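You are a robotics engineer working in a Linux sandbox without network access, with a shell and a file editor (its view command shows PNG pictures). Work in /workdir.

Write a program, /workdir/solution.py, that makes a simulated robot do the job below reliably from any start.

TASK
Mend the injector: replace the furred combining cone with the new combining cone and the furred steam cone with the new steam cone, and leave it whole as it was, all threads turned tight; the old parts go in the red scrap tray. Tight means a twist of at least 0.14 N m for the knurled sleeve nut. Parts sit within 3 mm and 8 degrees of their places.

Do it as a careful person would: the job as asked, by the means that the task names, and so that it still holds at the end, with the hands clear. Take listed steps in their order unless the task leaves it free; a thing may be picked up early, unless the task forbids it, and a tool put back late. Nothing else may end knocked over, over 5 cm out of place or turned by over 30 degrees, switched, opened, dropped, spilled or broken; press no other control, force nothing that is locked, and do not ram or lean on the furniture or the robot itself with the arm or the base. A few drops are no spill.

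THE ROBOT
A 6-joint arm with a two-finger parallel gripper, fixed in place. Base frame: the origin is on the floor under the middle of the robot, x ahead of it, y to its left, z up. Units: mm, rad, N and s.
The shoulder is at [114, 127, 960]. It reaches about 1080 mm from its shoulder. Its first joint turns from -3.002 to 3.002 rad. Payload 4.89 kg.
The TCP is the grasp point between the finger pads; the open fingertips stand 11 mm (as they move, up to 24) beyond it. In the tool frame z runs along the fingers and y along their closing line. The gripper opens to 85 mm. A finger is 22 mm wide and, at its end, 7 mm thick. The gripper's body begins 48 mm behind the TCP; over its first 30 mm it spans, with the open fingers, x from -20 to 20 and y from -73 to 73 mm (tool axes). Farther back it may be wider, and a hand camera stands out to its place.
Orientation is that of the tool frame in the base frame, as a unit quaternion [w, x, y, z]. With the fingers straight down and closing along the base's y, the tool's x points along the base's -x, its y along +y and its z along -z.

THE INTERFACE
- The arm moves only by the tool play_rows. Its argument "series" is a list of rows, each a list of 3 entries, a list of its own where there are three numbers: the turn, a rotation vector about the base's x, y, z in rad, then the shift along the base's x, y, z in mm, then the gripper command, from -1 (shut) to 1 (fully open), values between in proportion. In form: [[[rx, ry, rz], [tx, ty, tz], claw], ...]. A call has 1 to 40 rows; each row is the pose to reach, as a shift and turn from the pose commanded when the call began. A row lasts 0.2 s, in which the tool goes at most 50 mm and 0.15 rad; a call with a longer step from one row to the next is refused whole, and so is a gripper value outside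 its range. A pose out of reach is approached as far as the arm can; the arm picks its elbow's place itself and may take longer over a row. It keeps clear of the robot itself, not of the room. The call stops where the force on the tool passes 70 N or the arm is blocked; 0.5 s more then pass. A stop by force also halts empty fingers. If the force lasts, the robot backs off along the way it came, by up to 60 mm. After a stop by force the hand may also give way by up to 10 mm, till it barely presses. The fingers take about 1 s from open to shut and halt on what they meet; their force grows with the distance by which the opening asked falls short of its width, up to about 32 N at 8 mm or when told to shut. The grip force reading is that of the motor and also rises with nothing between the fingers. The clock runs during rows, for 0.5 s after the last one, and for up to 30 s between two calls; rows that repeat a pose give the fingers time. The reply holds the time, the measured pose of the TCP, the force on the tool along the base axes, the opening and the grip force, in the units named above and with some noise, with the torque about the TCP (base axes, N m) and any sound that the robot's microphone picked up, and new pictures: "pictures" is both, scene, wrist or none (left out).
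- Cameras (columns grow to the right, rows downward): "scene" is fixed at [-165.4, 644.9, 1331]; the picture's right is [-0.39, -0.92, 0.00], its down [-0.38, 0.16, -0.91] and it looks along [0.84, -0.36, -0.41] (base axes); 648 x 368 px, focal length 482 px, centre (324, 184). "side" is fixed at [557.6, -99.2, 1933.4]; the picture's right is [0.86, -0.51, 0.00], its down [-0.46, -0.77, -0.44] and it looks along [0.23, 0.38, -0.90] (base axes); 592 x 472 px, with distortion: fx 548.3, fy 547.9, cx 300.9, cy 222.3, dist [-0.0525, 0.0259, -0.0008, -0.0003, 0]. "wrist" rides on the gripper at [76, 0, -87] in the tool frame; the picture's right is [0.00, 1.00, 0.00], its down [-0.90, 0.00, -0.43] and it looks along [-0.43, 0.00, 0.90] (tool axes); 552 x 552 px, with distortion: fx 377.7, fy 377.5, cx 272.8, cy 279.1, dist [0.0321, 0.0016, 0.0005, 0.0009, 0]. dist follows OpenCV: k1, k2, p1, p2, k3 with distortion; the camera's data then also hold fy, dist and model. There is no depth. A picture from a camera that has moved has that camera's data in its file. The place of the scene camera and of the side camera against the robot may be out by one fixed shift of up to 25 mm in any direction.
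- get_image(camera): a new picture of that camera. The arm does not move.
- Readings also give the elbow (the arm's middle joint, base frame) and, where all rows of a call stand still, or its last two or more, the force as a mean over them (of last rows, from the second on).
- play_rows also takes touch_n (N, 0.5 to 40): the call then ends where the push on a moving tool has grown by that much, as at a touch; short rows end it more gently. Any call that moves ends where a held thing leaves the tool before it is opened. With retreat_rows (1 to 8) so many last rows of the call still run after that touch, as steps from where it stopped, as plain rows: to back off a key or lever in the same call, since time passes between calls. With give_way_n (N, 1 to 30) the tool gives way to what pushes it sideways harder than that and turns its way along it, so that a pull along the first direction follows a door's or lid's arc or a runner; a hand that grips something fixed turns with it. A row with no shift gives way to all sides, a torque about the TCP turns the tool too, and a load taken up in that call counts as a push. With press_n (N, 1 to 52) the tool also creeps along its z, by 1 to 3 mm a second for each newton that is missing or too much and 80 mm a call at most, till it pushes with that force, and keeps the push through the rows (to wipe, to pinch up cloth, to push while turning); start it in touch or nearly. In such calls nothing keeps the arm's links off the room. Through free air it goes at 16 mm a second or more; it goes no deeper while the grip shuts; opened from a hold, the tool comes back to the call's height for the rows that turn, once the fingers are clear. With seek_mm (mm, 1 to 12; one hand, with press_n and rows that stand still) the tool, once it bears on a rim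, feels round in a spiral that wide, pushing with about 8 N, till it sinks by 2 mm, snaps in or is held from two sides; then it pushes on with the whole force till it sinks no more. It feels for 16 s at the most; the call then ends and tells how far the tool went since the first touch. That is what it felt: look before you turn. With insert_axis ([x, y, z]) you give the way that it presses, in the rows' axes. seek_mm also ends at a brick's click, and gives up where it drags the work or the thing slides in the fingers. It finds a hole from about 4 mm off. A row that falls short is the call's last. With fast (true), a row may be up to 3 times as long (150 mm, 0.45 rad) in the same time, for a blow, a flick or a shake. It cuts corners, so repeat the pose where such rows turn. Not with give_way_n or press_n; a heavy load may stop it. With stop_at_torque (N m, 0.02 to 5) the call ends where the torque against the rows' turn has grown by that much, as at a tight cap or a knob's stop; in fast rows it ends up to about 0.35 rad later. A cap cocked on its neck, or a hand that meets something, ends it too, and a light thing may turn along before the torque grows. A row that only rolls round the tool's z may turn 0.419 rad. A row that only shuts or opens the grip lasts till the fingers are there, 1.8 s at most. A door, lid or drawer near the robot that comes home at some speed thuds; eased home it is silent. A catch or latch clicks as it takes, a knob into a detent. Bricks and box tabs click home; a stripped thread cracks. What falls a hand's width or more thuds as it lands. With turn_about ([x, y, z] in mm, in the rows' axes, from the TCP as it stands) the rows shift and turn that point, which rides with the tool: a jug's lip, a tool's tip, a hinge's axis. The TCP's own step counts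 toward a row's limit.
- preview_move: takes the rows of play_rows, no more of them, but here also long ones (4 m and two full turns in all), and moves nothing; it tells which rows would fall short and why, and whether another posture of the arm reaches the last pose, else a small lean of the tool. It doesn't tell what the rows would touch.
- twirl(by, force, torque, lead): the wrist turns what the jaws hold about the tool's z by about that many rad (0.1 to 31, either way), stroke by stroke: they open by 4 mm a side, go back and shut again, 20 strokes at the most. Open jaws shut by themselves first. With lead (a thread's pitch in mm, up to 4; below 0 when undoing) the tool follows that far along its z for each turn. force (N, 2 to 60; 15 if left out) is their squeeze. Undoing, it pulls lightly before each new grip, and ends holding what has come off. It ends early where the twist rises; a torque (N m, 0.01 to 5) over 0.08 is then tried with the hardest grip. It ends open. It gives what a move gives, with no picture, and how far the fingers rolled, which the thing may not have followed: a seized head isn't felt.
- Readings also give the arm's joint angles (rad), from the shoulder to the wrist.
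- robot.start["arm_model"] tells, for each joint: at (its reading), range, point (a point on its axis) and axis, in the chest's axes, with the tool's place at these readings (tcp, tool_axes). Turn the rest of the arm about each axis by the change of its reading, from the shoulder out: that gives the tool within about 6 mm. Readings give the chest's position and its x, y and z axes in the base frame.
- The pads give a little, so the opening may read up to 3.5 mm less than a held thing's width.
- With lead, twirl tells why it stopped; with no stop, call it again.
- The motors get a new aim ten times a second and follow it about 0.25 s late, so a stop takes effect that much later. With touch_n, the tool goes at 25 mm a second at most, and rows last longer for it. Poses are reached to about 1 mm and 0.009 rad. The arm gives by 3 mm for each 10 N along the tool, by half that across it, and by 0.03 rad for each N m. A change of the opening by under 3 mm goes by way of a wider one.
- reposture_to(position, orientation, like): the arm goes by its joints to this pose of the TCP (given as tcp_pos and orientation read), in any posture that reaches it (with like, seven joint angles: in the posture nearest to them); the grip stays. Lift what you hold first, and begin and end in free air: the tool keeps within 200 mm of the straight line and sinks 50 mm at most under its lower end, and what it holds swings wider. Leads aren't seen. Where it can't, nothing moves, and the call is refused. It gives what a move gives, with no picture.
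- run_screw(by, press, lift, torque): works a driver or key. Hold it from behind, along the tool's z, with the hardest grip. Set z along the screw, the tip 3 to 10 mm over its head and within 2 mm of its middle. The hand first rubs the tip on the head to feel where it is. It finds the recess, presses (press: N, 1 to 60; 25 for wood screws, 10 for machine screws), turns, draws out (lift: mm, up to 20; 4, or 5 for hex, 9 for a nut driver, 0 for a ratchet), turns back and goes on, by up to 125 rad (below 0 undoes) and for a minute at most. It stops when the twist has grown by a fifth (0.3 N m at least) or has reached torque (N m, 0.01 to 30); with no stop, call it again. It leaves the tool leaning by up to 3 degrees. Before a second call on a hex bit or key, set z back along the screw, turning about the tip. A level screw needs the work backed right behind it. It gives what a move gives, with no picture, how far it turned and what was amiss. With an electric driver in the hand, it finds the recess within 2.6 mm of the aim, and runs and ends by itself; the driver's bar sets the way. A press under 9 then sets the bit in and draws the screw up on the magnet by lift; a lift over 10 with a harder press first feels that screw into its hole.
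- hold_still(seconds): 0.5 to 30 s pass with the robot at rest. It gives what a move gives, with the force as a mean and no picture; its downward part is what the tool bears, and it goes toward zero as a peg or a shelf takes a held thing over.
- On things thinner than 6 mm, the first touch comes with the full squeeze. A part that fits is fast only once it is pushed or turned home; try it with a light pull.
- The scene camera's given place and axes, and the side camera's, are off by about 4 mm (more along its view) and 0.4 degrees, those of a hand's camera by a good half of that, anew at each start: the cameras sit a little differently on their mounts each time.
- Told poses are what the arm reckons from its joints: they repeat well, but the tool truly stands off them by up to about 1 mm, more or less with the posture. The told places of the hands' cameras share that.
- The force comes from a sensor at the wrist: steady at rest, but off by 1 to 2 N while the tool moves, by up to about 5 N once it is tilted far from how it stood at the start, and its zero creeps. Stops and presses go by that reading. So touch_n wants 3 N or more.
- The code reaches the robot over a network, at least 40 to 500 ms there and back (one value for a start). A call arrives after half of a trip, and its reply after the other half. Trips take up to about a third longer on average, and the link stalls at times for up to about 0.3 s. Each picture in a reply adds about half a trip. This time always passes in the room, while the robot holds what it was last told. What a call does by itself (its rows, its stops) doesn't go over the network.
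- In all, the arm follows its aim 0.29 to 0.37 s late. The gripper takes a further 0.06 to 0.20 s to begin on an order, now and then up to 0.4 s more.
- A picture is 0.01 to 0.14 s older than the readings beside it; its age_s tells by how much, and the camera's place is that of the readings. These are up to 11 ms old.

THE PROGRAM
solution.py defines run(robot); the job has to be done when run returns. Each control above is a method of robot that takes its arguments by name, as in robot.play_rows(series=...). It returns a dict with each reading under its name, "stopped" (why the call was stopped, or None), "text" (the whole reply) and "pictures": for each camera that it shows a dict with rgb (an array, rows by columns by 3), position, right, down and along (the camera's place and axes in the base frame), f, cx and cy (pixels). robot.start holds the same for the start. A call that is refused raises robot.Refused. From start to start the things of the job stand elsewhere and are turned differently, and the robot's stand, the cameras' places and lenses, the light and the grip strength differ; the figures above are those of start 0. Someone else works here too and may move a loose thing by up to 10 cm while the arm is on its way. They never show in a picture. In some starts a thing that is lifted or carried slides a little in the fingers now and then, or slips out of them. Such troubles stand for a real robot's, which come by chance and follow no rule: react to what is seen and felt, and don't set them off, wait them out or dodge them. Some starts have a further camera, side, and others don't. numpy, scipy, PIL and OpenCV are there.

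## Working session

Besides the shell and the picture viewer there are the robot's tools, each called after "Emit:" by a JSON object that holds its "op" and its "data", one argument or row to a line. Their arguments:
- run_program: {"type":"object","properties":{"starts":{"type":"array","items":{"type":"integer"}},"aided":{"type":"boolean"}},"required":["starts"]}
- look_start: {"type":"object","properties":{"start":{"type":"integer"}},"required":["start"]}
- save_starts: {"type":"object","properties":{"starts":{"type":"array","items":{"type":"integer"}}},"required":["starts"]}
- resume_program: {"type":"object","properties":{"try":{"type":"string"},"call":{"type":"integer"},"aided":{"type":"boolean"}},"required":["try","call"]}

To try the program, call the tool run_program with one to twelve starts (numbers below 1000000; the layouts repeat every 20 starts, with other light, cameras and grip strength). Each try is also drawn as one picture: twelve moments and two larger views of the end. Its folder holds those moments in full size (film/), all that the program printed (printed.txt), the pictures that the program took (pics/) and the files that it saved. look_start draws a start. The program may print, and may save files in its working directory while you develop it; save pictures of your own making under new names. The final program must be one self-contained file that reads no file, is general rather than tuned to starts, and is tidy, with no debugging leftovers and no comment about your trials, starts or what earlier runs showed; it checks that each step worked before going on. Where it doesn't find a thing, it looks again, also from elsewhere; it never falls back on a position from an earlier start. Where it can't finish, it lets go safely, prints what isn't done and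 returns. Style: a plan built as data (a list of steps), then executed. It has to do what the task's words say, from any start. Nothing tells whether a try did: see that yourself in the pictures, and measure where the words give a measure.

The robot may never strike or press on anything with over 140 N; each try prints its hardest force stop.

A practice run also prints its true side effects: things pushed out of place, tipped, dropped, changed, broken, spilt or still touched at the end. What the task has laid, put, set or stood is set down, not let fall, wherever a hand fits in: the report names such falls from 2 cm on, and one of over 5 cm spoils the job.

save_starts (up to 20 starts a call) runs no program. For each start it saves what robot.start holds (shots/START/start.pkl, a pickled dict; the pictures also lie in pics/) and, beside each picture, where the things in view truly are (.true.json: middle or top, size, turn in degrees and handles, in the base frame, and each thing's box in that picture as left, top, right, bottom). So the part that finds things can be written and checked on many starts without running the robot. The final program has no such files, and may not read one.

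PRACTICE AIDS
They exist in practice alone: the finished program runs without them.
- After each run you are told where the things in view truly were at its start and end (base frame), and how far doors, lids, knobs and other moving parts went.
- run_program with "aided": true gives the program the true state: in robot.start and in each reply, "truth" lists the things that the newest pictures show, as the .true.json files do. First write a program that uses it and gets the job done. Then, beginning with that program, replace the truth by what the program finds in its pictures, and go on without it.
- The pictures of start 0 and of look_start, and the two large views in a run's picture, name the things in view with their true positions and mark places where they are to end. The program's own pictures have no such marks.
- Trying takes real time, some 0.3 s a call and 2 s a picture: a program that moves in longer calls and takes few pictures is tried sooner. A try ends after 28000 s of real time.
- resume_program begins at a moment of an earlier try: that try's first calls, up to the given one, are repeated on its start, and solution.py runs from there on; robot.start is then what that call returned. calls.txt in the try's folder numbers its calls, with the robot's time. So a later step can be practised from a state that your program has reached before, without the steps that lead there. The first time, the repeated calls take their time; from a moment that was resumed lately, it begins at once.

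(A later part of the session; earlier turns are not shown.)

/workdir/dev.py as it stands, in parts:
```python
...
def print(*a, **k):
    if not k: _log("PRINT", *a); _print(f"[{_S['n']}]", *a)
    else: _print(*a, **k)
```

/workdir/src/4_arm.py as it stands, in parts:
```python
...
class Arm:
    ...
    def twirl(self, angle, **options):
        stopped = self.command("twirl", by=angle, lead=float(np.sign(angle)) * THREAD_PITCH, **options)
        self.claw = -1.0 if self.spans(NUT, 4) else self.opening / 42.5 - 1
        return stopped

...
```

```bash
cd /workdir && tail -n 75 runs/009_start4/log.txt | sed 's/\[furred.*\[new s/[new s/; s/ \[nut.*//' | cut -c1-260
```

```text
171 t716 play5  <[ 726.4  462.8 1013.8] yaw-0 tilt0> roll0.44 w14.8 F[-0.5, -0.7, -0.7] T0.0   
172 t717 play1 {'pictures': 'wrist'} <[ 726.5  462.6 1013.8] yaw-0 tilt0> roll0.44 w14.8 F[-0.6, -0.5, -1.2] T0.0   [new comb [727.0, 462.0, 987.0] t0] [new steam [841.0, 329.0, 866.0] t90]
173 t719 play6  <[ 677.5  563.  1041.6] yaw-0 tilt32> roll0.60 w14.8 F[-2.8, -2.5, -1.3] T0.19   
174 t720 play1 {'pictures': 'wrist'} <[ 677.5  562.9 1041.5] yaw-0 tilt32> roll0.60 w14.8 F[-2.6, -2.3, -1.5] T0.16   [new comb [692.0, 563.0, 1018.0] t32] [new steam [841.0, 329.0, 866.0] t90]
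   . spot_rings (v172, shape9, [651.96 512.68 938.56], 6) -> ([652.23 512.45 938.56], 0.295) 
   . spot_rings (v174, shape9, [651.96 512.68 938.56], 6) -> ([652.78 513.24 938.56], 0.296) 
   . triangulate ((v172, v174), ([652.23 512.45 938.56], [652.78 513.24 938.56]), 938.559, 0.500) -> ([652.53 512.87 938.43], 0.469) 
   . upright (, Hold([-0.02 -0.   13.6 ],-0.2deg), [652.53 512.87 951.56], 23.000, 0.000) -> <[652.6 512.9 965.2] yaw30 tilt0> 
175 t723 play11  <[ 652.   512.3 1016.9] yaw30 tilt0> roll0.02 w14.8 F[-0.3, -0.6, -0.4] T0.02   
176 t724 play1 {'pictures': 'wrist'} <[ 652.   512.2 1017. ] yaw30 tilt0> roll0.02 w14.8 F[-0.3, -0.6, -0.7] T0.01   [new comb [652.0, 512.0, 990.0] t1] [new steam [841.0, 329.0, 866.0] t90]
   . fit_hold (v176, shape28, Hold([-0.02 -0.   13.6 ],-0.2deg)) -> Hold([ 0.86  0.   13.6 ],-4.5deg) 
177 t727 play9 {'touch_n': 4} <[654.7 513.6 988. ] yaw30 tilt5> roll0.01 w14.8 F[-1.1, -0.3, -0.1] T0.01   
178 t731 play22 {'touch_n': 4} <[654.2 514.7 965.5] yaw30 tilt5> roll0.02 w14.8 F[-0.7, -0.1, 0.6] T0.01 STOP stopped in row 20: the force on the tool changed by as much as was ask  
179 t732 hold0 {'seconds': 0.6} <[654.2 514.6 965.5] yaw30 tilt5> roll0.02 w14.8 F[-0.3, 0.1, 0.4] T0.01   
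180 t734 play6 {'press_n': 8} <[654.2 514.7 965.4] yaw30 tilt5> roll0.02 w14.8 F[-1.7, -1.0, 7.5] T0.01   
181 t736 play1  <[654.2 514.7 965.5] yaw30 tilt5> roll0.02 w22.8 F[-0.6, -0.1, 0.2] T0.02   
182 t739 play8  <[ 653.8  513.9 1013.1] yaw30 tilt5> roll0.02 w22.8 F[-0.7, -0.6, -0.9] T-0.01   
== check_seated (, new combining cone, 8)
183 t740 play1  <[ 653.8  514.  1013.2] yaw30 tilt5> roll0.02 w0.0 F[-0.2, -0.3, -0.4] T-0.01   
   . upright (, Hold([ 0.    0.   24.23],0.0deg), [652.53 512.87 961.56], 0) -> <[652.5 512.9 985.8] yaw30 tilt0> 
   ! route room [-13. -13.]
184 t741 play2  <[653.  512.9 997.9] yaw30 tilt0> roll0.02 w0.0 F[-1.3, 0.6, -0.2] T0.01   
185 t746 play28 {'touch_n': 4} <[651.9 512.8 975.8] yaw30 tilt0> roll0.02 w0.0 F[-0.6, 0.2, 1.0] T0.02 STOP stopped in row 20: the force on the tool changed by as much as was ask  
186 t748 play6 {'press_n': 8} <[651.9 512.8 975.7] yaw30 tilt0> roll0.02 w0.0 F[-2.0, -0.6, 9.0] T0.02   
187 t749 play3  <[651.9 512.7 976.4] yaw30 tilt0> roll0.02 w0.0 F[-0.5, -0.1, 0.1] T0.01   
188 t751 play9 {'touch_n': 4} <[651.9 512.8 975.7] yaw30 tilt0> roll0.02 w0.0 F[-0.4, -0.6, 1.1] T0.0 STOP stopped in row 5: the force on the tool changed by as much as was aske  
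189 t753 play8  <[ 652.   512.8 1027.1] yaw30 tilt0> roll0.02 w0.0 F[-1.6, -0.5, -0.9] T-0.01   
   . feel_top (, 102, 8) -> 951.465 
##### fit the new steam cone
== pick (, new steam cone, 0.900)
   . fit_part ((v93, v95, v97, v99, v101), new steam cone, [840.61 326.12 865.56], [859.56]) -> (([838.53 333.68 865.56], [ 0.46 -0.89  0.  ]), 0.614) 
   . fit_part ((v93, v95, v97, v99, v101), new steam cone, [776.94 369.49 881.56], [869.56]) -> (([776.04 369.19 891.56], [ 0.  0. -1.]), 0.725) 
== inspect (, new steam cone, [776.94 369.49 881.56])
190 t756 play7  <[748.8 420.6 956.9] yaw60 tilt0> roll-0.67 w0.0 F[-1.2, -0.4, -0.1] T0.01   
191 t757 play1 {'pictures': 'wrist'} <[748.8 420.3 957.1] yaw60 tilt0> roll-0.67 w0.0 F[-1.3, -0.3, 0.0] T0.01   [new comb [652.0, 513.0, 938.0] t0] [new steam [841.0, 329.0, 866.0] t90]
192 t760 play13  <[776.2 428.  956.7] yaw-210 tilt0> roll-2.24 w0.0 F[-1.2, 0.1, -1.3] T0.0   
193 t761 play1 {'pictures': 'wrist'} <[776.2 428.1 956.9] yaw-210 tilt0> roll-2.24 w0.0 F[-1.3, 0.0, -1.6] T0.0   [new comb [652.0, 513.0, 938.0] t0] [new steam [841.0, 329.0, 866.0] t90]
194 t767 play24  <[804.3 411.9 959.6] yaw-10 tilt24> roll0.59 w0.0 F[-0.9, -1.3, -1.6] T0.06   
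195 t770 play9  <[813.3 406.3 961.2] yaw-60 tilt31> roll1.52 w0.0 F[-0.5, -2.2, -1.7] T0.08   
196 t770 play1 {'pictures': 'wrist'} <[813.3 406.2 961.3] yaw-60 tilt32> roll1.52 w0.0 F[-0.2, -2.5, -1.6] T0.07   [new comb [652.0, 513.0, 938.0] t0] [new steam [841.0, 329.0, 866.0] t90]
   . fit_part ((v191, v193, v196), sleeve nut, [776.94 369.49 881.56], [869.56]) -> (([781.74 376.69 911.56], [ 0.  0. -1.]), 0.004) 
   . fit_part ((v191, v193, v196), new steam cone, [776.94 369.49 881.56], [869.56]) -> (([779.34 367.09 869.56], [0. 0. 1.]), 0.000) 
   . fit_part ((v191, v193, v196), new combining cone, [776.94 369.49 881.56], [869.56]) -> (([793.74 370.09 869.56], [0. 0. 1.]), 0.003) 
== inspect (, new steam cone, [840.61 326.12 865.56])
197 t776 play23  <[789.6 417.  958.6] yaw-260 tilt19> roll-1.28 w0.0 F[0.0, -1.4, -0.7] T0.0   
198 t778 play4  <[787.3 418.8 957.7] yaw-240 tilt17> roll-1.65 w0.0 F[-0.1, -1.3, -1.3] T0.01   
199 t779 play1 {'pictures': 'wrist'} <[787.3 418.9 957.7] yaw-240 tilt17> roll-1.65 w0.0 F[-0.2, -1.2, -0.9] T0.02   [new comb [652.0, 513.0, 938.0] t0] [new steam [841.0, 329.0, 866.0] t90]
   ! route room [34. 35. 33. 28. 28. 27. 27. 25. 24. 24. 23. 21. 16. 13. 11. 11. 11. 11. 11. 13. 14. 18. 18.]
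200 t785 play23  <[853.7 377.1 945.2] yaw-30 tilt32> roll0.84 w0.0 F[-1.0, -2.6, -1.6] T0.19   
201 t786 play1 {'pictures': 'wrist'} <[853.6 377.2 945.3] yaw-30 tilt32> roll0.84 w0.0 F[-1.2, -2.5, -2.1] T0.19   [new comb [652.0, 513.0, 938.0] t0] [new steam [841.0, 329.0, 866.0] t90]
202 t792 play27  <[734.1 240.6 928.4] yaw-120 tilt31> roll2.16 w0.0 F[-3.7, -0.6, -1.1] T-0.21   
203 t793 play1 {'pictures': 'wrist'} <[734.  240.9 928.7] yaw-120 tilt32> roll2.16 w0.0 F[-3.8, -0.2, -0.7] T-0.23   [new comb [652.0, 513.0, 938.0] t0] [new steam [841.0, 329.0, 866.0] t90]
   . fit_part ((v199, v201, v203), sleeve nut, [840.61 326.12 865.56], [859.56]) -> (([840.31 328.52 901.56], [ 0.  0. -1.]), 0.181) 
   . fit_part ((v199, v201, v203), new steam cone, [840.61 326.12 865.56], [859.56]) -> (([847.07 319.75 865.56], [-0.55  0.83  0.  ]), 0.827) 
   . fit_part ((v199, v201, v203), new combining cone, [840.61 326.12 865.56], [859.56]) -> (([835.65 335.8  870.15], [ 0.58 -0.77 -0.26]), 0.627) 
   . grasp (, shape22, ([847.07 319.75 865.56], [-0.55  0.83  0.  ]), 0.900) -> <[833.3 340.5 886. ] yaw-237 tilt46> 
   . room [3.3] Hold([ 2.68 -0.   32.12],-135.8deg)
204 t795 play1  <[734.  240.8 928.7] yaw-120 tilt32> roll2.16 w19.9 F[-3.9, 0.0, -1.0] T-0.24   
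   ! route room [41. 51. 69. 69. 66. 63. 63. 63. 61. 57. 58. 58. 61. 69. 74. 73. 72. 71. 69. 67. 65. 64. 62. 60. 58. 56. 55. 54. 54. 54. 55. 57. 59. 58. 55. 51. 50. 46. 40. 39. 37. 35. 31. 29. 25. 25. 48. 28.  3.  3.]
205 t801 play29  <[705.8 327.7 934.4] yaw26 tilt25> roll-0.15 w19.9 F[-1.4, -1.6, -1.2] T0.11   
206 t806 play21  <[832.5 340.9 938. ] yaw-237 tilt46> roll-1.75 w19.9 F[-0.2, -3.7, -1.3] T0.19   
207 t807 play1 {'pictures': 'wrist'} <[832.5 340.8 937.8] yaw-237 tilt46> roll-1.75 w19.9 F[0.3, -3.3, -1.4] T0.11   [new comb [652.0, 513.0, 938.0] t0] [new steam [841.0, 329.0, 866.0] t90]
   . last_look (, new steam cone, ([847.07 319.75 865.56], [-0.55  0.83  0.  ])) -> ([847.07 319.75 865.56], [-0.55  0.83  0.  ]) 
208 t811 play13 {'touch_n': 4} <[833.7 340.6 890.5] yaw-237 tilt46> roll-1.75 w19.9 F[0.0, -2.8, -1.6] T0.12   
209 t812 play4 {'touch_n': 4} <[833.7 340.6 885.4] yaw-236 tilt46> roll-1.75 w19.9 F[-0.2, -3.6, -1.4] T0.2   
210 t814 play1  <[833.7 340.6 885.5] yaw-236 tilt46> roll-1.75 w12.0 F[-0.3, -3.8, -1.4] T0.21   
211 t816 play8  <[833.1 340.6 937.6] yaw-236 tilt46> roll-1.75 w12.0 F[0.6, -4.2, -2.3] T0.13   
== set_down (, )
   . placement (, shape22, Hold([ 3.06  0.   31.58],-135.8deg), ) -> <[696.1 639.6 885.4] yaw-75 tilt46> 
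   ! route room [ 17.  29.  42.  55.  67.  81.  81.  86.  91.  89.  88.  86.  85.  83.  82.  81.  81.  80.  79.  79.  79.  79.  79.  80.  80.  81.  82.  83.  84.  85.  87.  89.  90.  92.  94.  97.  99. 101. 104. 106. 109. 110. 108.
 106. 105. 105.  89.  74.  58.  35.  19.  11.  11.]
212 t824 play35  <[ 661.5  509.2 1100.2] yaw-24 tilt23> roll0.83 w12.0 F[-2.5, 0.2, -0.4] T-0.11   
213 t829 play18  <[696.5 639.9 936.5] yaw-75 tilt46> roll1.83 w12.0 F[-3.8, 1.2, 1.0] T-0.31   
214 t830 play1 {'pictures': 'wrist'} <[696.6 639.7 936.7] yaw-75 tilt46> roll1.83 w12.0 F[-3.9, 1.2, 0.8] T-0.33   [new comb [652.0, 513.0, 938.0] t0] [new steam [693.0, 653.0, 917.0] t91]
   . fit_hold (v214, shape22, Hold([ 3.06  0.   31.58],-135.8deg)) -> Hold([ 3.37  0.   28.83],-147.9deg) 
```

```bash
cd /workdir && cat > solution.py <<'E'
def run(robot):
    def show(tag, r):
        print(tag, r["t"], r["tcp_pos"], r["joint angles"][-1], r["gripper_width"], r["grasp_force"], r["ft_torque"], r.get("fingers rolled"), r.get("strokes"), r["stopped"])
    def nut():
        r = robot.get_image(camera="wrist")
        print("   ", [t for t in r["truth"] if "nut" in t["name"]])
    show("start", robot.start); nut()
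    for by, force in ((-2, 25), (-2, 25), (-2, 60), (-4, 60), (-4, 25), (-12, 60)):
        r = robot.twirl(by=by, force=force, lead=-1.5); show((by, force), r); nut()
    print(r["text"])
E
sed -n 78,84p runs/009_start4/calls.txt
```

```text
78 170.3 s play_rows
79 171.3 s play_rows
80 174.8 s play_rows
81 176.3 s play_rows
82 240.2 s twirl
83 245.0 s play_rows
84 247.9 s play_rows
```

Emit:
{"op": "resume_program", "data": {
  "try": "009_start4",
  "call": 81,
  "aided": true
}}

```text
start 4: the program ran to its end; ended at 372 s after 13 calls; force stops 0; side effects: none; picture: runs/010_start4/film.png
truly, at the start (base frame, mm): injector body middle [652.0, 513.0, 899.0], turned -36.0 degrees; new combining cone middle [773.0, 369.0, 884.0], turned 12.0 degrees; new steam cone middle [841.0, 329.0, 866.0], turned -145.0 degrees; knurled sleeve nut middle [652.0, 513.0, 951.0], turned -36.0 degrees; red scrap tray top [536.0, 645.0, 864.0], turned 126.0 degrees
truly, at the end (base frame, mm): injector body middle [652.0, 513.0, 899.0], turned -36.0 degrees; new combining cone middle [773.0, 369.0, 884.0], turned 12.0 degrees; new steam cone middle [841.0, 329.0, 866.0], turned -145.0 degrees; knurled sleeve nut middle [652.0, 514.0, 955.0], turned 16.0 degrees; red scrap tray top [536.0, 645.0, 864.0], turned 126.0 degrees; cone board middle [737.0, 367.0, 873.0], turned -42.0 degrees; red scrap tray middle [536.0, 645.0, 874.0], turned -54.0 degrees; cross slide handwheel middle [835.0, 696.0, 998.0], turned to 0.0 degrees (shut 0.0, open 360.0); large carriage handwheel middle [847.0, 731.0, 918.0], turned to -0.0 degrees (shut 0.0, open 360.0); feed lever middle [912.0, 671.0, 930.0], turned to 0.0 degrees (shut 0.0, open 50.0);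 union nut middle [502.0, 828.0, 888.0], turned -33.0 degrees; whistle valve middle [502.0, 827.0, 875.0], turned -33.0 degrees; whistle valve lever middle [488.0, 836.0, 893.0], turned to -0.0 degrees (shut 0.0, open 12.0); tool post lever middle [882.0, 777.0, 1101.0], turned to 0.0 degrees (shut 0.0, open 90.0); top slide middle [912.0, 781.0, 1038.0], slid to -0.0 (shut -8.0, open 30.0); cross slide middle [927.0, 785.0, 1004.0], slid to 0.0 (shut -20.0, open 12.0)
truly, parts that move: whistle valve lever turns from 0 (shut) to 12 (open) degrees: -0 at the start, -0 to -0 on the way, -0 at the end; direction switch turns from -45 (shut) to 45 (open) degrees: 45 at the start, 45 to 45 on the way, 45 at the end; cross slide handwheel turns from 0 (shut) to 360 (open) degrees: 0 at the start, 0 to 0 on the way, 0 at the end; speed dial turns from -120 (shut) to 120 (open) degrees: 40 at the start, 40 to 40 on the way, 40 at the end; tool post lever turns from 0 (shut) to 90 (open) degrees: 0 at the start, 0 to 0 on the way, 0 at the end; large carriage handwheel turns from 0 (shut) to 360 (open) degrees: -0 at the start, -0 to -0 on the way, -0 at the end; feed lever turns from 0 (shut) to 50 (open) degrees: 0 at the start, 0 to 0 on the way, 0 at the end; top slide slides from -8 (shut) to 30 (open) mm: -0 at the start, -0 to -0 on the way, -0 at the end
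 0, 'foot_top_z': [931.0, 973.0]}, {'name': 'union nut', 'centre': [502.0, 828.0, 888.0], 'size': [13.0, 15.0, 9.0], 'yaw': -33.0, 'tilt': 0, 'foot_top_z': [884.0, 893.0]}]
(-2, 25) 218.1 [651.7, 513.3, 964.6] -1.599 41.6 0.0 [-0.04, -0.18, 0.0] -2.007 3 None
    [{'name': 'knurled sleeve nut', 'centre': [652.0, 513.0, 952.0], 'size': [28.0, 28.0, 42.0], 'yaw': -163.0, 'tilt': 0, 'foot_top_z': [931.0, 973.0]}, {'name': 'union nut', 'centre': [502.0, 828.0, 888.0], 'size': [13.0, 15.0, 9.0], 'yaw': -33.0, 'tilt': 0, 'foot_top_z': [884.0, 893.0]}]
(-2, 60) 237.6 [651.6, 513.4, 965.0] -2.538 41.6 0.0 [-0.05, -0.17, 0.0] -2.007 2 None
    [{'name': 'knurled sleeve nut', 'centre': [652.0, 513.0, 952.0], 'size': [28.0, 28.0, 42.0], 'yaw': -48.0, 'tilt': 0, 'foot_top_z': [931.0, 973.0]}, {'name': 'union nut', 'centre': [502.0, 828.0, 888.0], 'size': [13.0, 15.0, 9.0], 'yaw': -33.0, 'tilt': 0, 'foot_top_z': [884.0, 893.0]}]
(-4, 60) 274.4 [651.6, 513.5, 965.7] -0.25 41.6 0.1 [0.04, -0.2, 0.0] -3.997 3 None
    [{'name': 'knurled sleeve nut', 'centre': [652.0, 513.0, 953.0], 'size': [28.0, 28.0, 42.0], 'yaw': -179.0, 'tilt': 0, 'foot_top_z': [932.0, 974.0]}, {'name': 'union nut', 'centre': [502.0, 828.0, 888.0], 'size': [13.0, 15.0, 9.0], 'yaw': -33.0, 'tilt': 0, 'foot_top_z': [884.0, 893.0]}]
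(-4, 25) 300.0 [651.4, 514.1, 965.9] -1.084 41.6 0.0 [-0.01, -0.28, 0.0] -3.997 3 None
    [{'name': 'knurled sleeve nut', 'centre': [652.0, 513.0, 953.0], 'size': [28.0, 28.0, 42.0], 'yaw': 50.0, 'tilt': 0, 'foot_top_z': [932.0, 974.0]}, {'name': 'union nut', 'centre': [502.0, 828.0, 888.0], 'size': [13.0, 15.0, 9.0], 'yaw': -33.0, 'tilt': 0, 'foot_top_z': [884.0, 893.0]}]
(-12, 60) 372.0 [651.9, 514.1, 970.4] -0.527 41.6 0.2 [-0.07, -0.13, 0.0] -12.008 6 None
    [{'name': 'knurled sleeve nut', 'centre': [652.0, 514.0, 955.0], 'size': [28.0, 28.0, 42.0], 'yaw': 16.0, 'tilt': 0, 'foot_top_z': [934.0, 976.0]}, {'name': 'union nut', 'centre': [502.0, 828.0, 888.0], 'size': [13.0, 15.0, 9.0], 'yaw': -33.0, 'tilt': 0, 'foot_top_z': [884.0, 893.0]}]
t: 372.0
tcp_pos: [651.9, 514.1, 970.4]
orientation: [-0.01, -0.511, 0.859, -0.003]
ft_force: [-0.8, 0.5, -0.7]
mean force: [-1.23, 0.35, -0.9]
ft_torque: [-0.07, -0.13, 0.0]
gripper_width: 41.6
grasp_force: 0.2
joint angles: [0.545, 0.749, 0.0, 0.967, 1.698, 1.576, -0.527]
elbow: [303.9, 155.9, 1270.9]
chest position: [0.2, 0.1, 960.1]
chest axes: [[1.0, 0.0, 0.0], [0.0, 1.0, 0.0], [0.0, 0.0, 1.0]]
fingers rolled: -12.008
strokes: 6
```

```bash
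cd /workdir && cut -c1-200 runs/010_start4/printed.txt | head -8; sed 's/ \[\(new\|furred\|nut\).*//' runs/009_start17/log.txt | cut -c1-260 | awk '/fit the new combining cone/{f=1} f' | head -75
```

```text
start 176.3 [651.8, 513.7, 963.5] 1.326 34.8 0.0 [-0.02, -0.08, 0.02] None None None
    [{'name': 'knurled sleeve nut', 'centre': [652.0, 513.0, 951.0], 'size': [28.0, 28.0, 42.0], 'yaw': -36.0, 'tilt': 0, 'foot_top_z': [930.0, 972.0]}, {'name': 'union nut', 'centre': [502.0, 828.0, 
(-2, 25) 195.7 [651.7, 513.4, 964.1] -0.661 42.4 0.1 [0.02, -0.17, 0.01] -2.007 3 None
    [{'name': 'knurled sleeve nut', 'centre': [652.0, 513.0, 952.0], 'size': [28.0, 28.0, 42.0], 'yaw': 83.0, 'tilt': 0, 'foot_top_z': [931.0, 973.0]}, {'name': 'union nut', 'centre': [502.0, 828.0, 8
(-2, 25) 218.1 [651.7, 513.3, 964.6] -1.599 41.6 0.0 [-0.04, -0.18, 0.0] -2.007 3 None
    [{'name': 'knurled sleeve nut', 'centre': [652.0, 513.0, 952.0], 'size': [28.0, 28.0, 42.0], 'yaw': -163.0, 'tilt': 0, 'foot_top_z': [931.0, 973.0]}, {'name': 'union nut', 'centre': [502.0, 828.0,
(-2, 60) 237.6 [651.6, 513.4, 965.0] -2.538 41.6 0.0 [-0.05, -0.17, 0.0] -2.007 2 None
    [{'name': 'knurled sleeve nut', 'centre': [652.0, 513.0, 952.0], 'size': [28.0, 28.0, 42.0], 'yaw': -48.0, 'tilt': 0, 'foot_top_z': [931.0, 973.0]}, {'name': 'union nut', 'centre': [502.0, 828.0, 
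##### fit the new combining cone
== pick (, new combining cone, 0.900)
   . fit_part ((v31, v33, v35, v37, v39), new combining cone, [536.44 789.6  873.66], [859.66]) -> (([537.94 793.2  859.66], [0. 0. 1.]), 0.564) 
   . fit_part ((v31, v33, v35, v37, v39), new combining cone, [757.2  439.41 865.66], [859.66]) -> (([743.92 450.38 870.25], [ 0.77 -0.58 -0.26]), 0.258) 
== inspect (, new combining cone, [536.44 789.6  873.66])
110 t377 play10  <[539.3 795.2 954. ] yaw60 tilt17> roll-0.17 w23.0 F[0.9, -0.3, -0.7] T0.04   
111 t378 play1 {'pictures': 'wrist'} <[539.4 795.1 954.1] yaw60 tilt17> roll-0.17 w23.0 F[0.8, -0.3, -0.8] T0.03  
112 t382 play13  <[523.  790.2 953.8] yaw0 tilt31> roll0.93 w23.0 F[3.5, -0.6, -2.4] T0.03   
113 t383 play1 {'pictures': 'wrist'} <[523.2 790.2 953.9] yaw0 tilt31> roll0.93 w23.0 F[3.4, -0.7, -2.2] T0.03  
114 t388 play18  <[586.1 738.7 936. ] yaw-90 tilt17> roll2.34 w23.0 F[-0.1, 0.5, -0.2] T0.0   
115 t389 play1 {'pictures': 'wrist'} <[586.1 738.7 935.9] yaw-90 tilt17> roll2.34 w23.0 F[0.3, 0.7, -0.3] T0.02  
   . fit_part ((v111, v113, v115), sleeve nut, [536.44 789.6  873.66], [859.66]) -> (([542.44 794.4  901.66], [ 0.  0. -1.]), 0.394) 
   . fit_part ((v111, v113, v115), new steam cone, [536.44 789.6  873.66], [859.66]) -> (([530.24 796.77 865.66], [ 0.87 -0.49  0.  ]), 0.547) 
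   . fit_part ((v111, v113, v115), new combining cone, [536.44 789.6  873.66], [859.66]) -> (([537.64 792.6  859.66], [0. 0. 1.]), 0.575) 
   . grasp (, shape28, ([537.64 792.6  859.66], [0. 0. 1.]), 0.900) -> <[534.3 789.2 890.1] yaw45 tilt34> 
   . room [12.] Hold([13.26  0.   27.77],-145.6deg)
116 t395 play22  <[534.3 788.6 942.4] yaw45 tilt34> roll0.10 w23.0 F[3.3, -0.3, -1.0] T0.18   
117 t396 play1 {'pictures': 'wrist'} <[534.3 788.7 942.5] yaw45 tilt34> roll0.10 w23.0 F[3.2, -0.2, -1.0] T0.17  
   . last_look (, new combining cone, ([537.64 792.6  859.66], [0. 0. 1.])) -> ([537.64 792.6  859.66], [0. 0. 1.]) 
118 t399 play14 {'touch_n': 4} <[535.  789.7 906.6] yaw45 tilt34> roll0.09 w23.0 F[3.5, 0.0, -1.4] T0.15 STOP stopped in row 13: the force on the tool changed by as much as was ask  
PRINT fit the new combining cone: the fingers met something on the way to the new combining cone
== regroup ()
119 t402 play8  <[534.2 789.7 959. ] yaw45 tilt34> roll0.09 w23.0 F[3.2, -0.3, -1.4] T0.16   
== survey (, [688.15 484.43 859.66], 859.662)
120 t405 play12  <[ 363.4  564.2 1204.7] yaw57 tilt0> roll-0.13 w23.0 F[-0.5, 0.1, -0.4] T-0.01   
121 t406 play1 {'pictures': 'wrist'} <[ 363.5  564.3 1204.6] yaw57 tilt0> roll-0.13 w23.0 F[-0.2, 0.0, -0.4] T0.0  
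122 t408 play5  <[ 485.6  547.3 1204.7] yaw49 tilt0> roll-0.13 w23.0 F[-0.7, -0.1, -0.4] T0.01   
123 t409 play1 {'pictures': 'wrist'} <[ 485.3  547.5 1204.6] yaw49 tilt0> roll-0.13 w23.0 F[-0.6, -0.3, -0.7] T0.01  
124 t411 play5  <[ 517.5  427.4 1204.9] yaw40 tilt0> roll-0.15 w23.0 F[-0.5, 0.1, -0.2] T0.0   
125 t412 play1 {'pictures': 'wrist'} <[ 517.5  427.7 1204.8] yaw40 tilt0> roll-0.15 w23.0 F[0.0, 0.1, -0.3] T-0.01  
126 t414 play5  <[ 629.   373.9 1204.1] yaw30 tilt0> roll-0.15 w23.0 F[-0.7, 0.3, -0.4] T0.02   
127 t415 play1 {'pictures': 'wrist'} <[ 628.9  373.9 1204.1] yaw30 tilt0> roll-0.15 w23.0 F[-0.6, 0.3, -0.6] T0.02  
128 t417 play5  <[ 623.1  250.  1205.1] yaw22 tilt0> roll-0.18 w23.0 F[-0.4, 0.0, -0.1] T-0.01   
129 t418 play1 {'pictures': 'wrist'} <[ 623.1  250.2 1205.1] yaw22 tilt0> roll-0.18 w23.0 F[-0.2, -0.1, -0.3] T0.0  
   . bench 859.6622598854486 {'scrap tray': ([560.4, 603.0], 148), 'injector base': ([689.1, 484.7], 113), 'cone board': ([816.9, 362.5], 133)} {'brass': [[756.0, 440.0, 866.0], [721.0, 357.0, 886.0], [530.0, 783.0, 882.0], [790.0, 238.0, 866.0]], 'furred': [[
130 t420 play1  <[ 623.1  250.2 1205.1] yaw22 tilt0> roll-0.18 w0.0 F[-0.1, -0.2, -0.1] T0.0   
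   . upright (, Hold([ 0.    0.   24.23],0.0deg), [688.15 484.43 983.66], 0) -> <[ 688.1  484.4 1007.9] yaw30 tilt0> 
131 t423 play10  <[ 688.4  484.8 1020. ] yaw30 tilt0> roll-0.03 w0.0 F[-0.5, -0.1, -0.4] T0.01   
132 t432 play39 {'touch_n': 4} <[687.8 484.4 962.8] yaw30 tilt0> roll-0.04 w0.0 F[0.1, 0.1, 0.4] T0.01 STOP stopped in row 39: the force on the tool changed by as much as was ask  
133 t434 play8  <[ 687.8  484.4 1014.7] yaw30 tilt0> roll-0.04 w0.0 F[-0.1, -0.1, -0.6] T0.0   
   . feel_top (, 124) -> 938.565 
== pick (, new combining cone, 0.900)
   . fit_part ((v121, v123, v125, v127, v129), new combining cone, [755.91 440.29 865.66], [859.66]) -> (([759.95 435.97 867.16], [-0.62  0.78  0.  ]), 0.291) 
   . fit_part ((v121, v123, v125, v127, v129), new combining cone, [721.34 356.76 885.66], [859.66]) -> (([712.78 355.97 867.16], [ 1.   -0.04  0.  ]), 0.493) 
   . fit_part ((v121, v123, v125, v127, v129), new combining cone, [530.15 782.66 881.66], [859.66]) -> (([532.85 789.56 859.66], [0. 0. 1.]), 0.662) 
   . fit_part ((v121, v123, v125, v127, v129), new combining cone, [789.7  238.27 865.66], [859.66]) -> (([791.5  240.07 887.66], [ 0.  0. -1.]), 0.820) 
== inspect (, new combining cone, [789.7  238.27 865.66])
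   ! route room [ 7. 32. 34. 27. 31. 37. 37.]
134 t437 play7  <[784.4 327.5 940.2] yaw60 tilt0> roll-0.79 w0.0 F[-0.3, 0.5, -0.7] T0.0   
135 t438 play1 {'pictures': 'wrist'} <[784.  327.8 940.4] yaw60 tilt0> roll-0.79 w0.0 F[-0.6, 0.2, -0.5] T0.0  
   ! route room [31. 20.  8. 17. 32. 33. 43. 51. 51.]
136 t441 play9  <[802.4 188.  945.4] yaw30 tilt32> roll-0.47 w0.0 F[3.2, -0.2, -1.4] T0.11   
137 t442 play1 {'pictures': 'wrist'} <[802.4 188.2 945.3] yaw30 tilt32> roll-0.47 w0.0 F[3.1, 0.1, -1.3] T0.09  
138 t448 play25  <[775.3 264.4 941.4] yaw-240 tilt0> roll-1.92 w0.0 F[-0.4, 0.0, -0.4] T0.0   
139 t449 play1 {'pictures': 'wrist'} <[775.2 264.6 941.4] yaw-240 tilt0> roll-1.92 w0.0 F[-0.4, 0.0, -0.4] T0.0  
   . fit_part ((v135, v137, v139), sleeve nut, [789.7  238.27 865.66], [859.66]) -> (([793.   247.87 901.66], [ 0.  0. -1.]), 0.245) 
   . fit_part ((v135, v137, v139), new steam cone, [789.7  238.27 865.66], [859.66]) -> (([792.7  240.97 881.66], [ 0.  0. -1.]), 0.640) 
   . fit_part ((v135, v137, v139), new combining cone, [789.7  238.27 865.66], [859.66]) -> (([792.4  240.67 887.66], [ 0.  0. -1.]), 0.887) 
   . spot_rings (v135, shape28, [792.4  240.67 887.66], 3) -> ([791.77 240.99 887.66], 0.253) 
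   . spot_rings (v137, shape28, [792.4  240.67 887.66], 3) -> ([792.88 240.34 887.66], 0.187) 
   . spot_rings (v139, shape28, [792.4  240.67 887.66], 3) -> ([791.66 240.56 887.66], 0.121) 
   . triangulate ((v135, v137, v139), ([791.77 240.99 887.66], [792.88 240.34 887.66], [791.66 240.56 887.66]), 887.662, 0.500) -> ([792.06 240.55 887.72], 0.781) 
   . grasp (, shape28, ([792.06 240.55 887.72], [-0. -0. -1.]), 0.900) -> <[792.1 240.5 901.2] yaw30 tilt0> 
   . room [14.38] Hold([ 0.    0.   13.47],0.0deg)
140 t451 play1  <[775.2 264.6 941.4] yaw-240 tilt0> roll-1.92 w22.7 F[-0.7, 0.2, -0.5] T0.01   
141 t456 play21  <[792.  240.1 952.4] yaw30 tilt0> roll-0.38 w22.7 F[-0.4, 0.2, -0.7] T-0.01   
142 t457 play1 {'pictures': 'wrist'} <[791.9 240.1 952.5] yaw30 tilt0> roll-0.38 w22.7 F[-0.2, 0.6, -0.4] T-0.02  
   . spot_rings (v142, shape28, [792.06 240.55 887.72], 4) -> ([791.35 239.7  887.72], 0.141) 
   . last_look (, new combining cone, ([792.06 240.55 887.72], [-0. -0. -1.])) -> ([791.35 239.7  887.72], [-0. -0. -1.]) 
143 t461 play13 {'touch_n': 4} <[791.4 240.1 905.3] yaw30 tilt0> roll-0.38 w22.7 F[-0.2, 0.0, 0.3] T0.02   
144 t462 play4 {'touch_n': 4} <[791.6 240.  901. ] yaw30 tilt0> roll-0.38 w22.7 F[-0.4, 0.2, 0.1] T0.03   
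145 t464 play1  <[791.6 240.  901.1] yaw30 tilt0> roll-0.38 w15.4 F[-0.4, 0.1, 0.4] T0.02   
146 t466 play8  <[791.1 239.6 953.4] yaw30 tilt0> roll-0.38 w15.4 F[-0.1, 0.4, -1.0] T-0.02   
== bring_onto_injector (, new combining cone, 15)
== sight_injector ()
```

```bash
cd /workdir && cat > solution.py <<'E'
def run(robot):
    def show(tag, r):
        print(tag, r["t"], r["tcp_pos"], r["joint angles"][-1], r["gripper_width"], r["ft_force"], r.get("fingers rolled"), r.get("strokes"), r["stopped"])
    def nut():
        r = robot.get_image(camera="wrist")
        print("   ", [(t["centre"], t["yaw"], t["tilt"], t["foot_top_z"]) for t in r["truth"] if "sleeve" in t["name"]])
    show("start", robot.start); nut()
    for k in range(8):
        r = robot.twirl(by=-4, force=25, lead=-1.0); show(k, r); nut()
        if r["stopped"]: break
E
tail -3 runs/010_start4/calls.txt
```

```text
92 300.2 s get_image
93 372.0 s twirl
94 372.2 s get_image
```

Emit:
{"op": "resume_program", "data": {
  "try": "010_start4",
  "call": 94,
  "aided": true
}}

```text
start 4: the program ran to its end; ended at 496 s after 9 calls; force stops 0; side effects: ij nut is still touched; picture: runs/011_start4/film.png
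truly, at the start (base frame, mm): injector body middle [652.0, 513.0, 899.0], turned -36.0 degrees; new combining cone middle [773.0, 369.0, 884.0], turned 12.0 degrees; new steam cone middle [841.0, 329.0, 866.0], turned -145.0 degrees; knurled sleeve nut middle [652.0, 513.0, 951.0], turned -36.0 degrees; red scrap tray top [536.0, 645.0, 864.0], turned 126.0 degrees
truly, at the end (base frame, mm): injector body middle [661.0, 495.0, 899.0], turned -2.0 degrees; new combining cone middle [773.0, 369.0, 884.0], turned 12.0 degrees; new steam cone middle [841.0, 329.0, 866.0], turned -145.0 degrees; knurled sleeve nut middle [661.0, 495.0, 955.0], turned 75.0 degrees; furred steam cone middle [661.0, 495.0, 956.0], turned -4.0 degrees; red scrap tray top [536.0, 645.0, 864.0], turned 126.0 degrees; cone board middle [737.0, 367.0, 873.0], turned -42.0 degrees; red scrap tray middle [536.0, 645.0, 874.0], turned -54.0 degrees; cross slide handwheel middle [835.0, 696.0, 998.0], turned to 0.0 degrees (shut 0.0, open 360.0); large carriage handwheel middle [847.0, 731.0, 918.0], turned to -0.0 degrees (shut 0.0, open 360.0); feed lever middle [912.0, 671.0, 930.0], turned to 0.0 degrees (shut 0.0, open 50.0); union nut middle [502.0, 828.0, 888.0], turned -33.0 degrees; whistle valve middle [502.0, 827.0, 875.0], turned -33.0 degrees; whistle valve lever middle [488.0, 836.0, 893.0], turned to -0.0 degrees (shut 0.0, open 12.0); tool post lever middle [882.0, 777.0, 1101.0], turned to 0.0 degrees (shut 0.0, open 90.0); top slide middle [912.0, 781.0, 1038.0], slid to -0.0 (shut -8.0, open 30.0)
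truly, parts that move: cross slide handwheel turns from 0 (shut) to 360 (open) degrees: 0 at the start, 0 to 0 on the way, 0 at the end; large carriage handwheel turns from 0 (shut) to 360 (open) degrees: -0 at the start, -0 to -0 on the way, -0 at the end; feed lever turns from 0 (shut) to 50 (open) degrees: 0 at the start, 0 to 0 on the way, 0 at the end; whistle valve lever turns from 0 (shut) to 12 (open) degrees: -0 at the start, -0 to -0 on the way, -0 at the end; tool post lever turns from 0 (shut) to 90 (open) degrees: 0 at the start, 0 to 0 on the way, 0 at the end; top slide slides from -8 (shut) to 30 (open) mm: -0 at the start, -0 to -0 on the way, -0 at the end; cross slide slides from -20 (shut) to 12 (open) mm: 0 at the start, 0 to 0 on the way, 0 at the end
start 372.2 [651.9, 514.2, 970.3] -0.527 41.6 [-1.0, 0.6, -0.7] None None None
    [([652.0, 514.0, 955.0], 16.0, 0, [934.0, 976.0])]
0 409.9 [652.5, 513.1, 971.2] -0.356 41.6 [-0.8, 0.4, -0.2] -3.997 5 None
    [([652.0, 513.0, 955.0], -144.0, 0, [934.0, 976.0])]
1 446.5 [653.0, 512.8, 972.9] -1.319 41.2 [-0.8, 0.2, -0.7] -3.997 5 None
    [([652.0, 513.0, 955.0], 72.0, 0, [934.0, 976.0])]
2 478.8 [645.0, 505.3, 976.1] -2.192 43.1 [-0.6, -0.3, -0.2] -3.997 3 None
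    [([659.0, 496.0, 955.0], 98.0, 0, [934.0, 976.0])]
3 495.4 [636.8, 503.4, 972.9] -2.316 0.0 [-0.2, 0.4, -0.2] -0.14 1 the grip shut on nothing
    [([661.0, 495.0, 955.0], 75.0, 0, [934.0, 976.0])]
```

```bash
cd /workdir && cat > solution.py <<'E'
import numpy as np
def run(robot):
    def show(tag, r):
        print(tag, r["t"], r["tcp_pos"], r["joint angles"][-1], r["gripper_width"], r["ft_force"], r["ft_torque"], r["stopped"])
    def nut():
        r = robot.get_image(camera="wrist")
        print("   ", [(t["centre"], t["yaw"], t["tilt"], t["foot_top_z"]) for t in r["truth"] if "sleeve" in t["name"] or "body" in t["name"]])
    def mv(turn, shift, claw, n=3, **k):
        rows = [[(np.array(turn)*(i+1)/n).tolist(), (np.array(shift)*(i+1)/n).tolist(), claw] for i in range(n)]
        r = robot.play_rows(series=rows, **k); show((turn, shift, claw), r); return r
    Z=[0,0,0]
    show("start", robot.start); nut()
    mv(Z, [0,0,-3], 0)
    mv(Z, Z, -1, 1); nut()
    for k in range(6):
        mv(Z, [0,0,1.0], -1); nut()
    for k in range(4):
        mv([0,0,0.3], [0,0,0.3], -1); nut()
E
```

```text
(no output)
```

Emit:
{"op": "resume_program", "data": {
  "try": "010_start4",
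  "call": 94,
  "aided": true
}}

```text
start 4: the program ran to its end; ended at 391 s after 24 calls; force stops 0; side effects: ij nut is still touched; picture: runs/012_start4/film.png
truly, at the start (base frame, mm): injector body middle [652.0, 513.0, 899.0], turned -36.0 degrees; new combining cone middle [773.0, 369.0, 884.0], turned 12.0 degrees; new steam cone middle [841.0, 329.0, 866.0], turned -145.0 degrees; knurled sleeve nut middle [652.0, 513.0, 951.0], turned -36.0 degrees; red scrap tray top [536.0, 645.0, 864.0], turned 126.0 degrees
truly, at the end (base frame, mm): injector body middle [652.0, 513.0, 899.0], turned -36.0 degrees; new combining cone middle [773.0, 369.0, 884.0], turned 12.0 degrees; new steam cone middle [841.0, 329.0, 866.0], turned -145.0 degrees; knurled sleeve nut middle [653.0, 514.0, 962.0], turned 85.0 degrees; red scrap tray top [536.0, 645.0, 864.0], turned 126.0 degrees; cone board middle [737.0, 367.0, 873.0], turned -42.0 degrees; red scrap tray middle [536.0, 645.0, 874.0], turned -54.0 degrees; cross slide handwheel middle [835.0, 696.0, 998.0], turned to 0.0 degrees (shut 0.0, open 360.0); large carriage handwheel middle [847.0, 731.0, 918.0], turned to -0.0 degrees (shut 0.0, open 360.0); feed lever middle [912.0, 671.0, 930.0], turned to 0.0 degrees (shut 0.0, open 50.0); union nut middle [502.0, 828.0, 888.0], turned -33.0 degrees; whistle valve middle [502.0, 827.0, 875.0], turned -33.0 degrees; whistle valve lever middle [488.0, 836.0, 893.0], turned to -0.0 degrees (shut 0.0, open 12.0); tool post lever middle [882.0, 777.0, 1101.0], turned to 0.0 degrees (shut 0.0, open 90.0); top slide middle [912.0, 781.0, 1038.0], slid to -0.0 (shut -8.0, open 30.0); cross slide middle [927.0, 785.0, 1004.0],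 slid to 0.0 (shut -20.0, open 12.0)
truly, parts that move: cross slide handwheel turns from 0 (shut) to 360 (open) degrees: 0 at the start, 0 to 0 on the way, 0 at the end; large carriage handwheel turns from 0 (shut) to 360 (open) degrees: -0 at the start, -0 to -0 on the way, -0 at the end; feed lever turns from 0 (shut) to 50 (open) degrees: 0 at the start, 0 to 0 on the way, 0 at the end; whistle valve lever turns from 0 (shut) to 12 (open) degrees: -0 at the start, -0 to -0 on the way, -0 at the end; tool post lever turns from 0 (shut) to 90 (open) degrees: 0 at the start, 0 to 0 on the way, 0 at the end; top slide slides from -8 (shut) to 30 (open) mm: -0 at the start, -0 to -0 on the way, -0 at the end; cross slide slides from -20 (shut) to 12 (open) mm: 0 at the start, 0 to 0 on the way, 0 at the end
-3], 0) 373.8 [652.0, 514.3, 967.4] -0.527 41.6 [-1.2, 0.3, -1.0] [-0.05, -0.19, 0.02] None
([0, 0, 0], [0, 0, 0], -1) 375.2 [652.0, 514.3, 967.5] -0.527 27.2 [-0.7, 0.0, -0.9] [-0.02, -0.15, 0.02] None
    [([652.0, 513.0, 899.0], -36.0, 0, [860.0, 939.0]), ([652.0, 514.0, 955.0], 16.0, 0, [934.0, 976.0])]
([0, 0, 0], [0, 0, 1.0], -1) 376.8 [652.0, 514.3, 967.5] -0.527 27.2 [-0.4, -0.1, -0.8] [0.01, -0.12, 0.02] None
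    [([652.0, 513.0, 899.0], -36.0, 0, [860.0, 939.0]), ([652.0, 514.0, 955.0], 16.0, 0, [934.0, 976.0])]
([0, 0, 0], [0, 0, 1.0], -1) 378.4 [652.0, 514.5, 968.3] -0.527 27.2 [-0.3, 0.2, -1.9] [-0.02, -0.06, 0.01] None
    [([652.0, 513.0, 899.0], -36.0, 0, [860.0, 939.0]), ([652.0, 514.0, 956.0], 16.0, 0, [935.0, 977.0])]
([0, 0, 0], [0, 0, 1.0], -1) 380.0 [652.0, 514.3, 969.4] -0.527 27.2 [-0.8, -0.5, -2.7] [0.06, -0.13, 0.0] None
    [([652.0, 513.0, 899.0], -36.0, 0, [860.0, 939.0]), ([652.0, 514.0, 957.0], 16.0, 0, [936.0, 978.0])]
([0, 0, 0], [0, 0, 1.0], -1) 381.5 [652.0, 514.3, 970.3] -0.527 27.2 [-0.6, 0.2, -2.2] [-0.03, -0.1, 0.01] None
    [([652.0, 513.0, 899.0], -36.0, 0, [860.0, 939.0]), ([652.0, 514.0, 958.0], 16.0, 0, [937.0, 979.0])]
([0, 0, 0], [0, 0, 1.0], -1) 383.1 [651.9, 514.3, 971.5] -0.527 27.2 [-1.0, 0.3, -2.7] [-0.06, -0.15, 0.01] None
    [([652.0, 513.0, 899.0], -36.0, 0, [860.0, 939.0]), ([652.0, 514.0, 959.0], 16.0, 0, [938.0, 980.0])]
([0, 0, 0], [0, 0, 1.0], -1) 384.7 [651.8, 514.3, 972.5] -0.527 27.2 [-1.5, 0.5, -2.5] [-0.08, -0.23, 0.01] None
    [([652.0, 513.0, 899.0], -36.0, 0, [860.0, 939.0]), ([652.0, 514.0, 960.0], 16.0, 0, [939.0, 981.0])]
([0, 0, 0.3], [0, 0, 0.3], -1) 386.3 [652.0, 514.3, 973.1] -0.826 27.2 [-0.9, 0.3, -2.7] [-0.05, -0.14, 0.0] None
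    [([652.0, 513.0, 899.0], -36.0, 0, [860.0, 939.0]), ([652.0, 514.0, 961.0], 33.0, 0, [940.0, 982.0])]
([0, 0, 0.3], [0, 0, 0.3], -1) 387.9 [652.1, 514.2, 972.9] -1.122 27.2 [-1.2, -0.7, -1.6] [0.11, -0.19, 0.0] None
    [([652.0, 513.0, 899.0], -36.0, 0, [860.0, 939.0]), ([652.0, 514.0, 961.0], 50.0, 0, [939.0, 982.0])]
([0, 0, 0.3], [0, 0, 0.3], -1) 389.4 [652.4, 514.2, 973.9] -1.426 27.2 [-0.6, 0.3, -2.5] [-0.05, -0.1, 0.0] None
    [([652.0, 513.0, 899.0], -36.0, 0, [860.0, 939.0]), ([653.0, 514.0, 962.0], 67.0, 0, [941.0, 983.0])]
([0, 0, 0.3], [0, 0, 0.3], -1) 391.0 [652.5, 514.3, 974.0] -1.724 27.2 [-1.0, 0.4, -1.6] [-0.04, -0.11, 0.0] None
    [([652.0, 513.0, 899.0], -36.0, 0, [860.0, 939.0]), ([653.0, 514.0, 962.0], 85.0, 0, [941.0, 983.0])]
```

View /workdir/runs/011_start4/film.png

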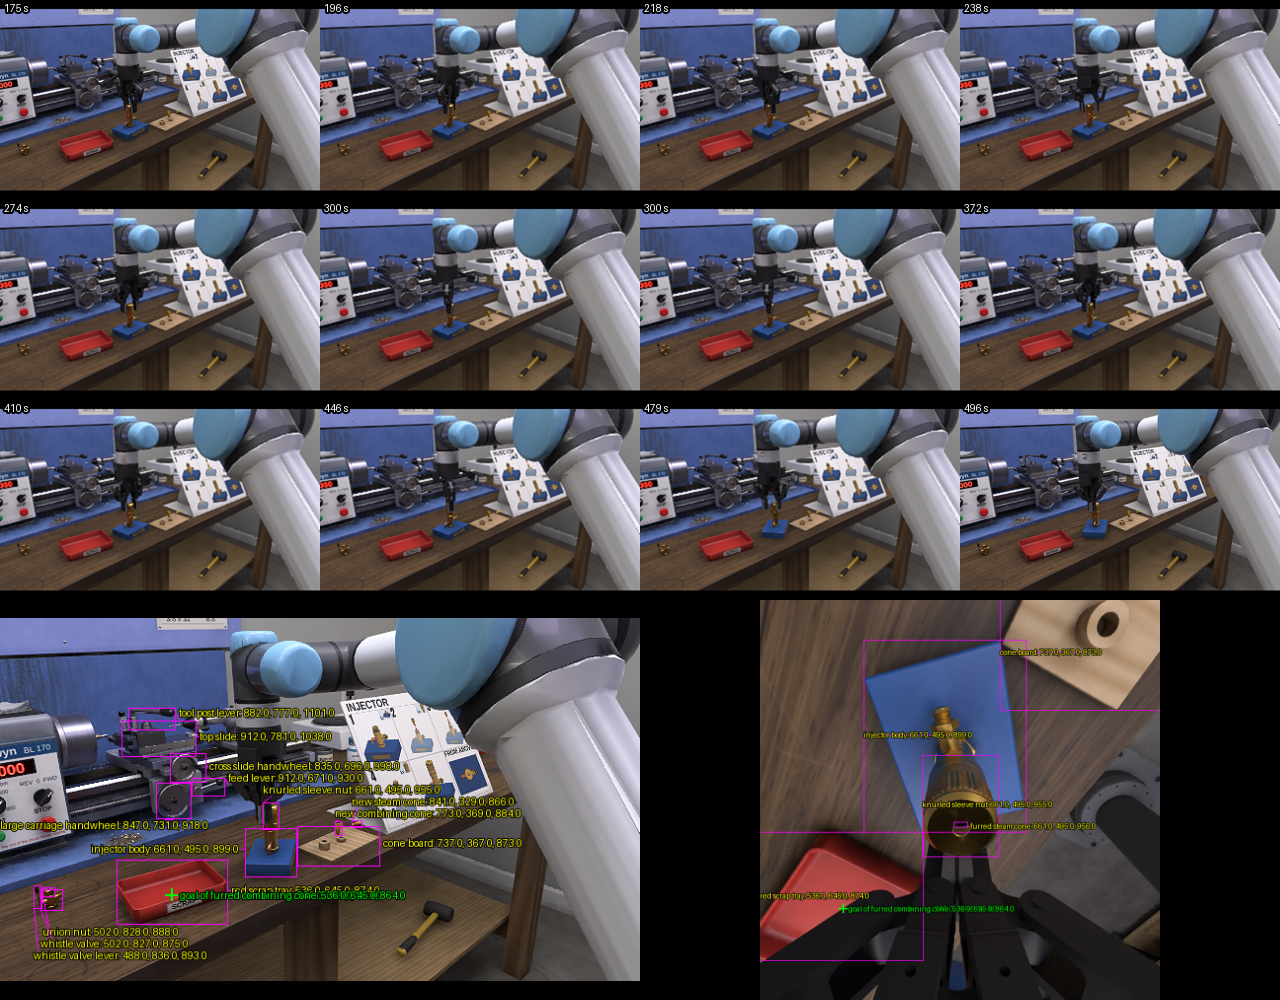

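```bash
cd /workdir && cat > solution.py <<'E'
import numpy as np
def run(robot):
    def show(tag, r):
        print(tag, r["t"], r["tcp_pos"], r["gripper_width"], r.get("mean force"), r["stopped"], end=" ")
    def nut():
        r = robot.get_image(camera="wrist")
        print("   ", [(t["centre"], t["yaw"], t["tilt"]) for t in r["truth"] if "sleeve" in t["name"] or "body" in t["name"]])
    def mv(turn, shift, claw, n=3, **k):
        rows = [[(np.array(turn)*(i+1)/n).tolist(), (np.array(shift)*(i+1)/n).tolist(), claw] for i in range(n)]
        r = robot.play_rows(series=rows, **k); r = robot.hold_still(seconds=1); show((shift, claw), r); return r
    Z=[0,0,0]
    mv(Z, Z, -1, 1); nut()
    for k in range(6):
        mv(Z, [0,0,1.0], -1); nut()
    mv(Z, [0,0,-6], -1); nut()
    mv(Z, [0,0,3], -1); nut()
    mv(Z, [0,0,-3], -1); nut()
E
```

```text
(no output)
```

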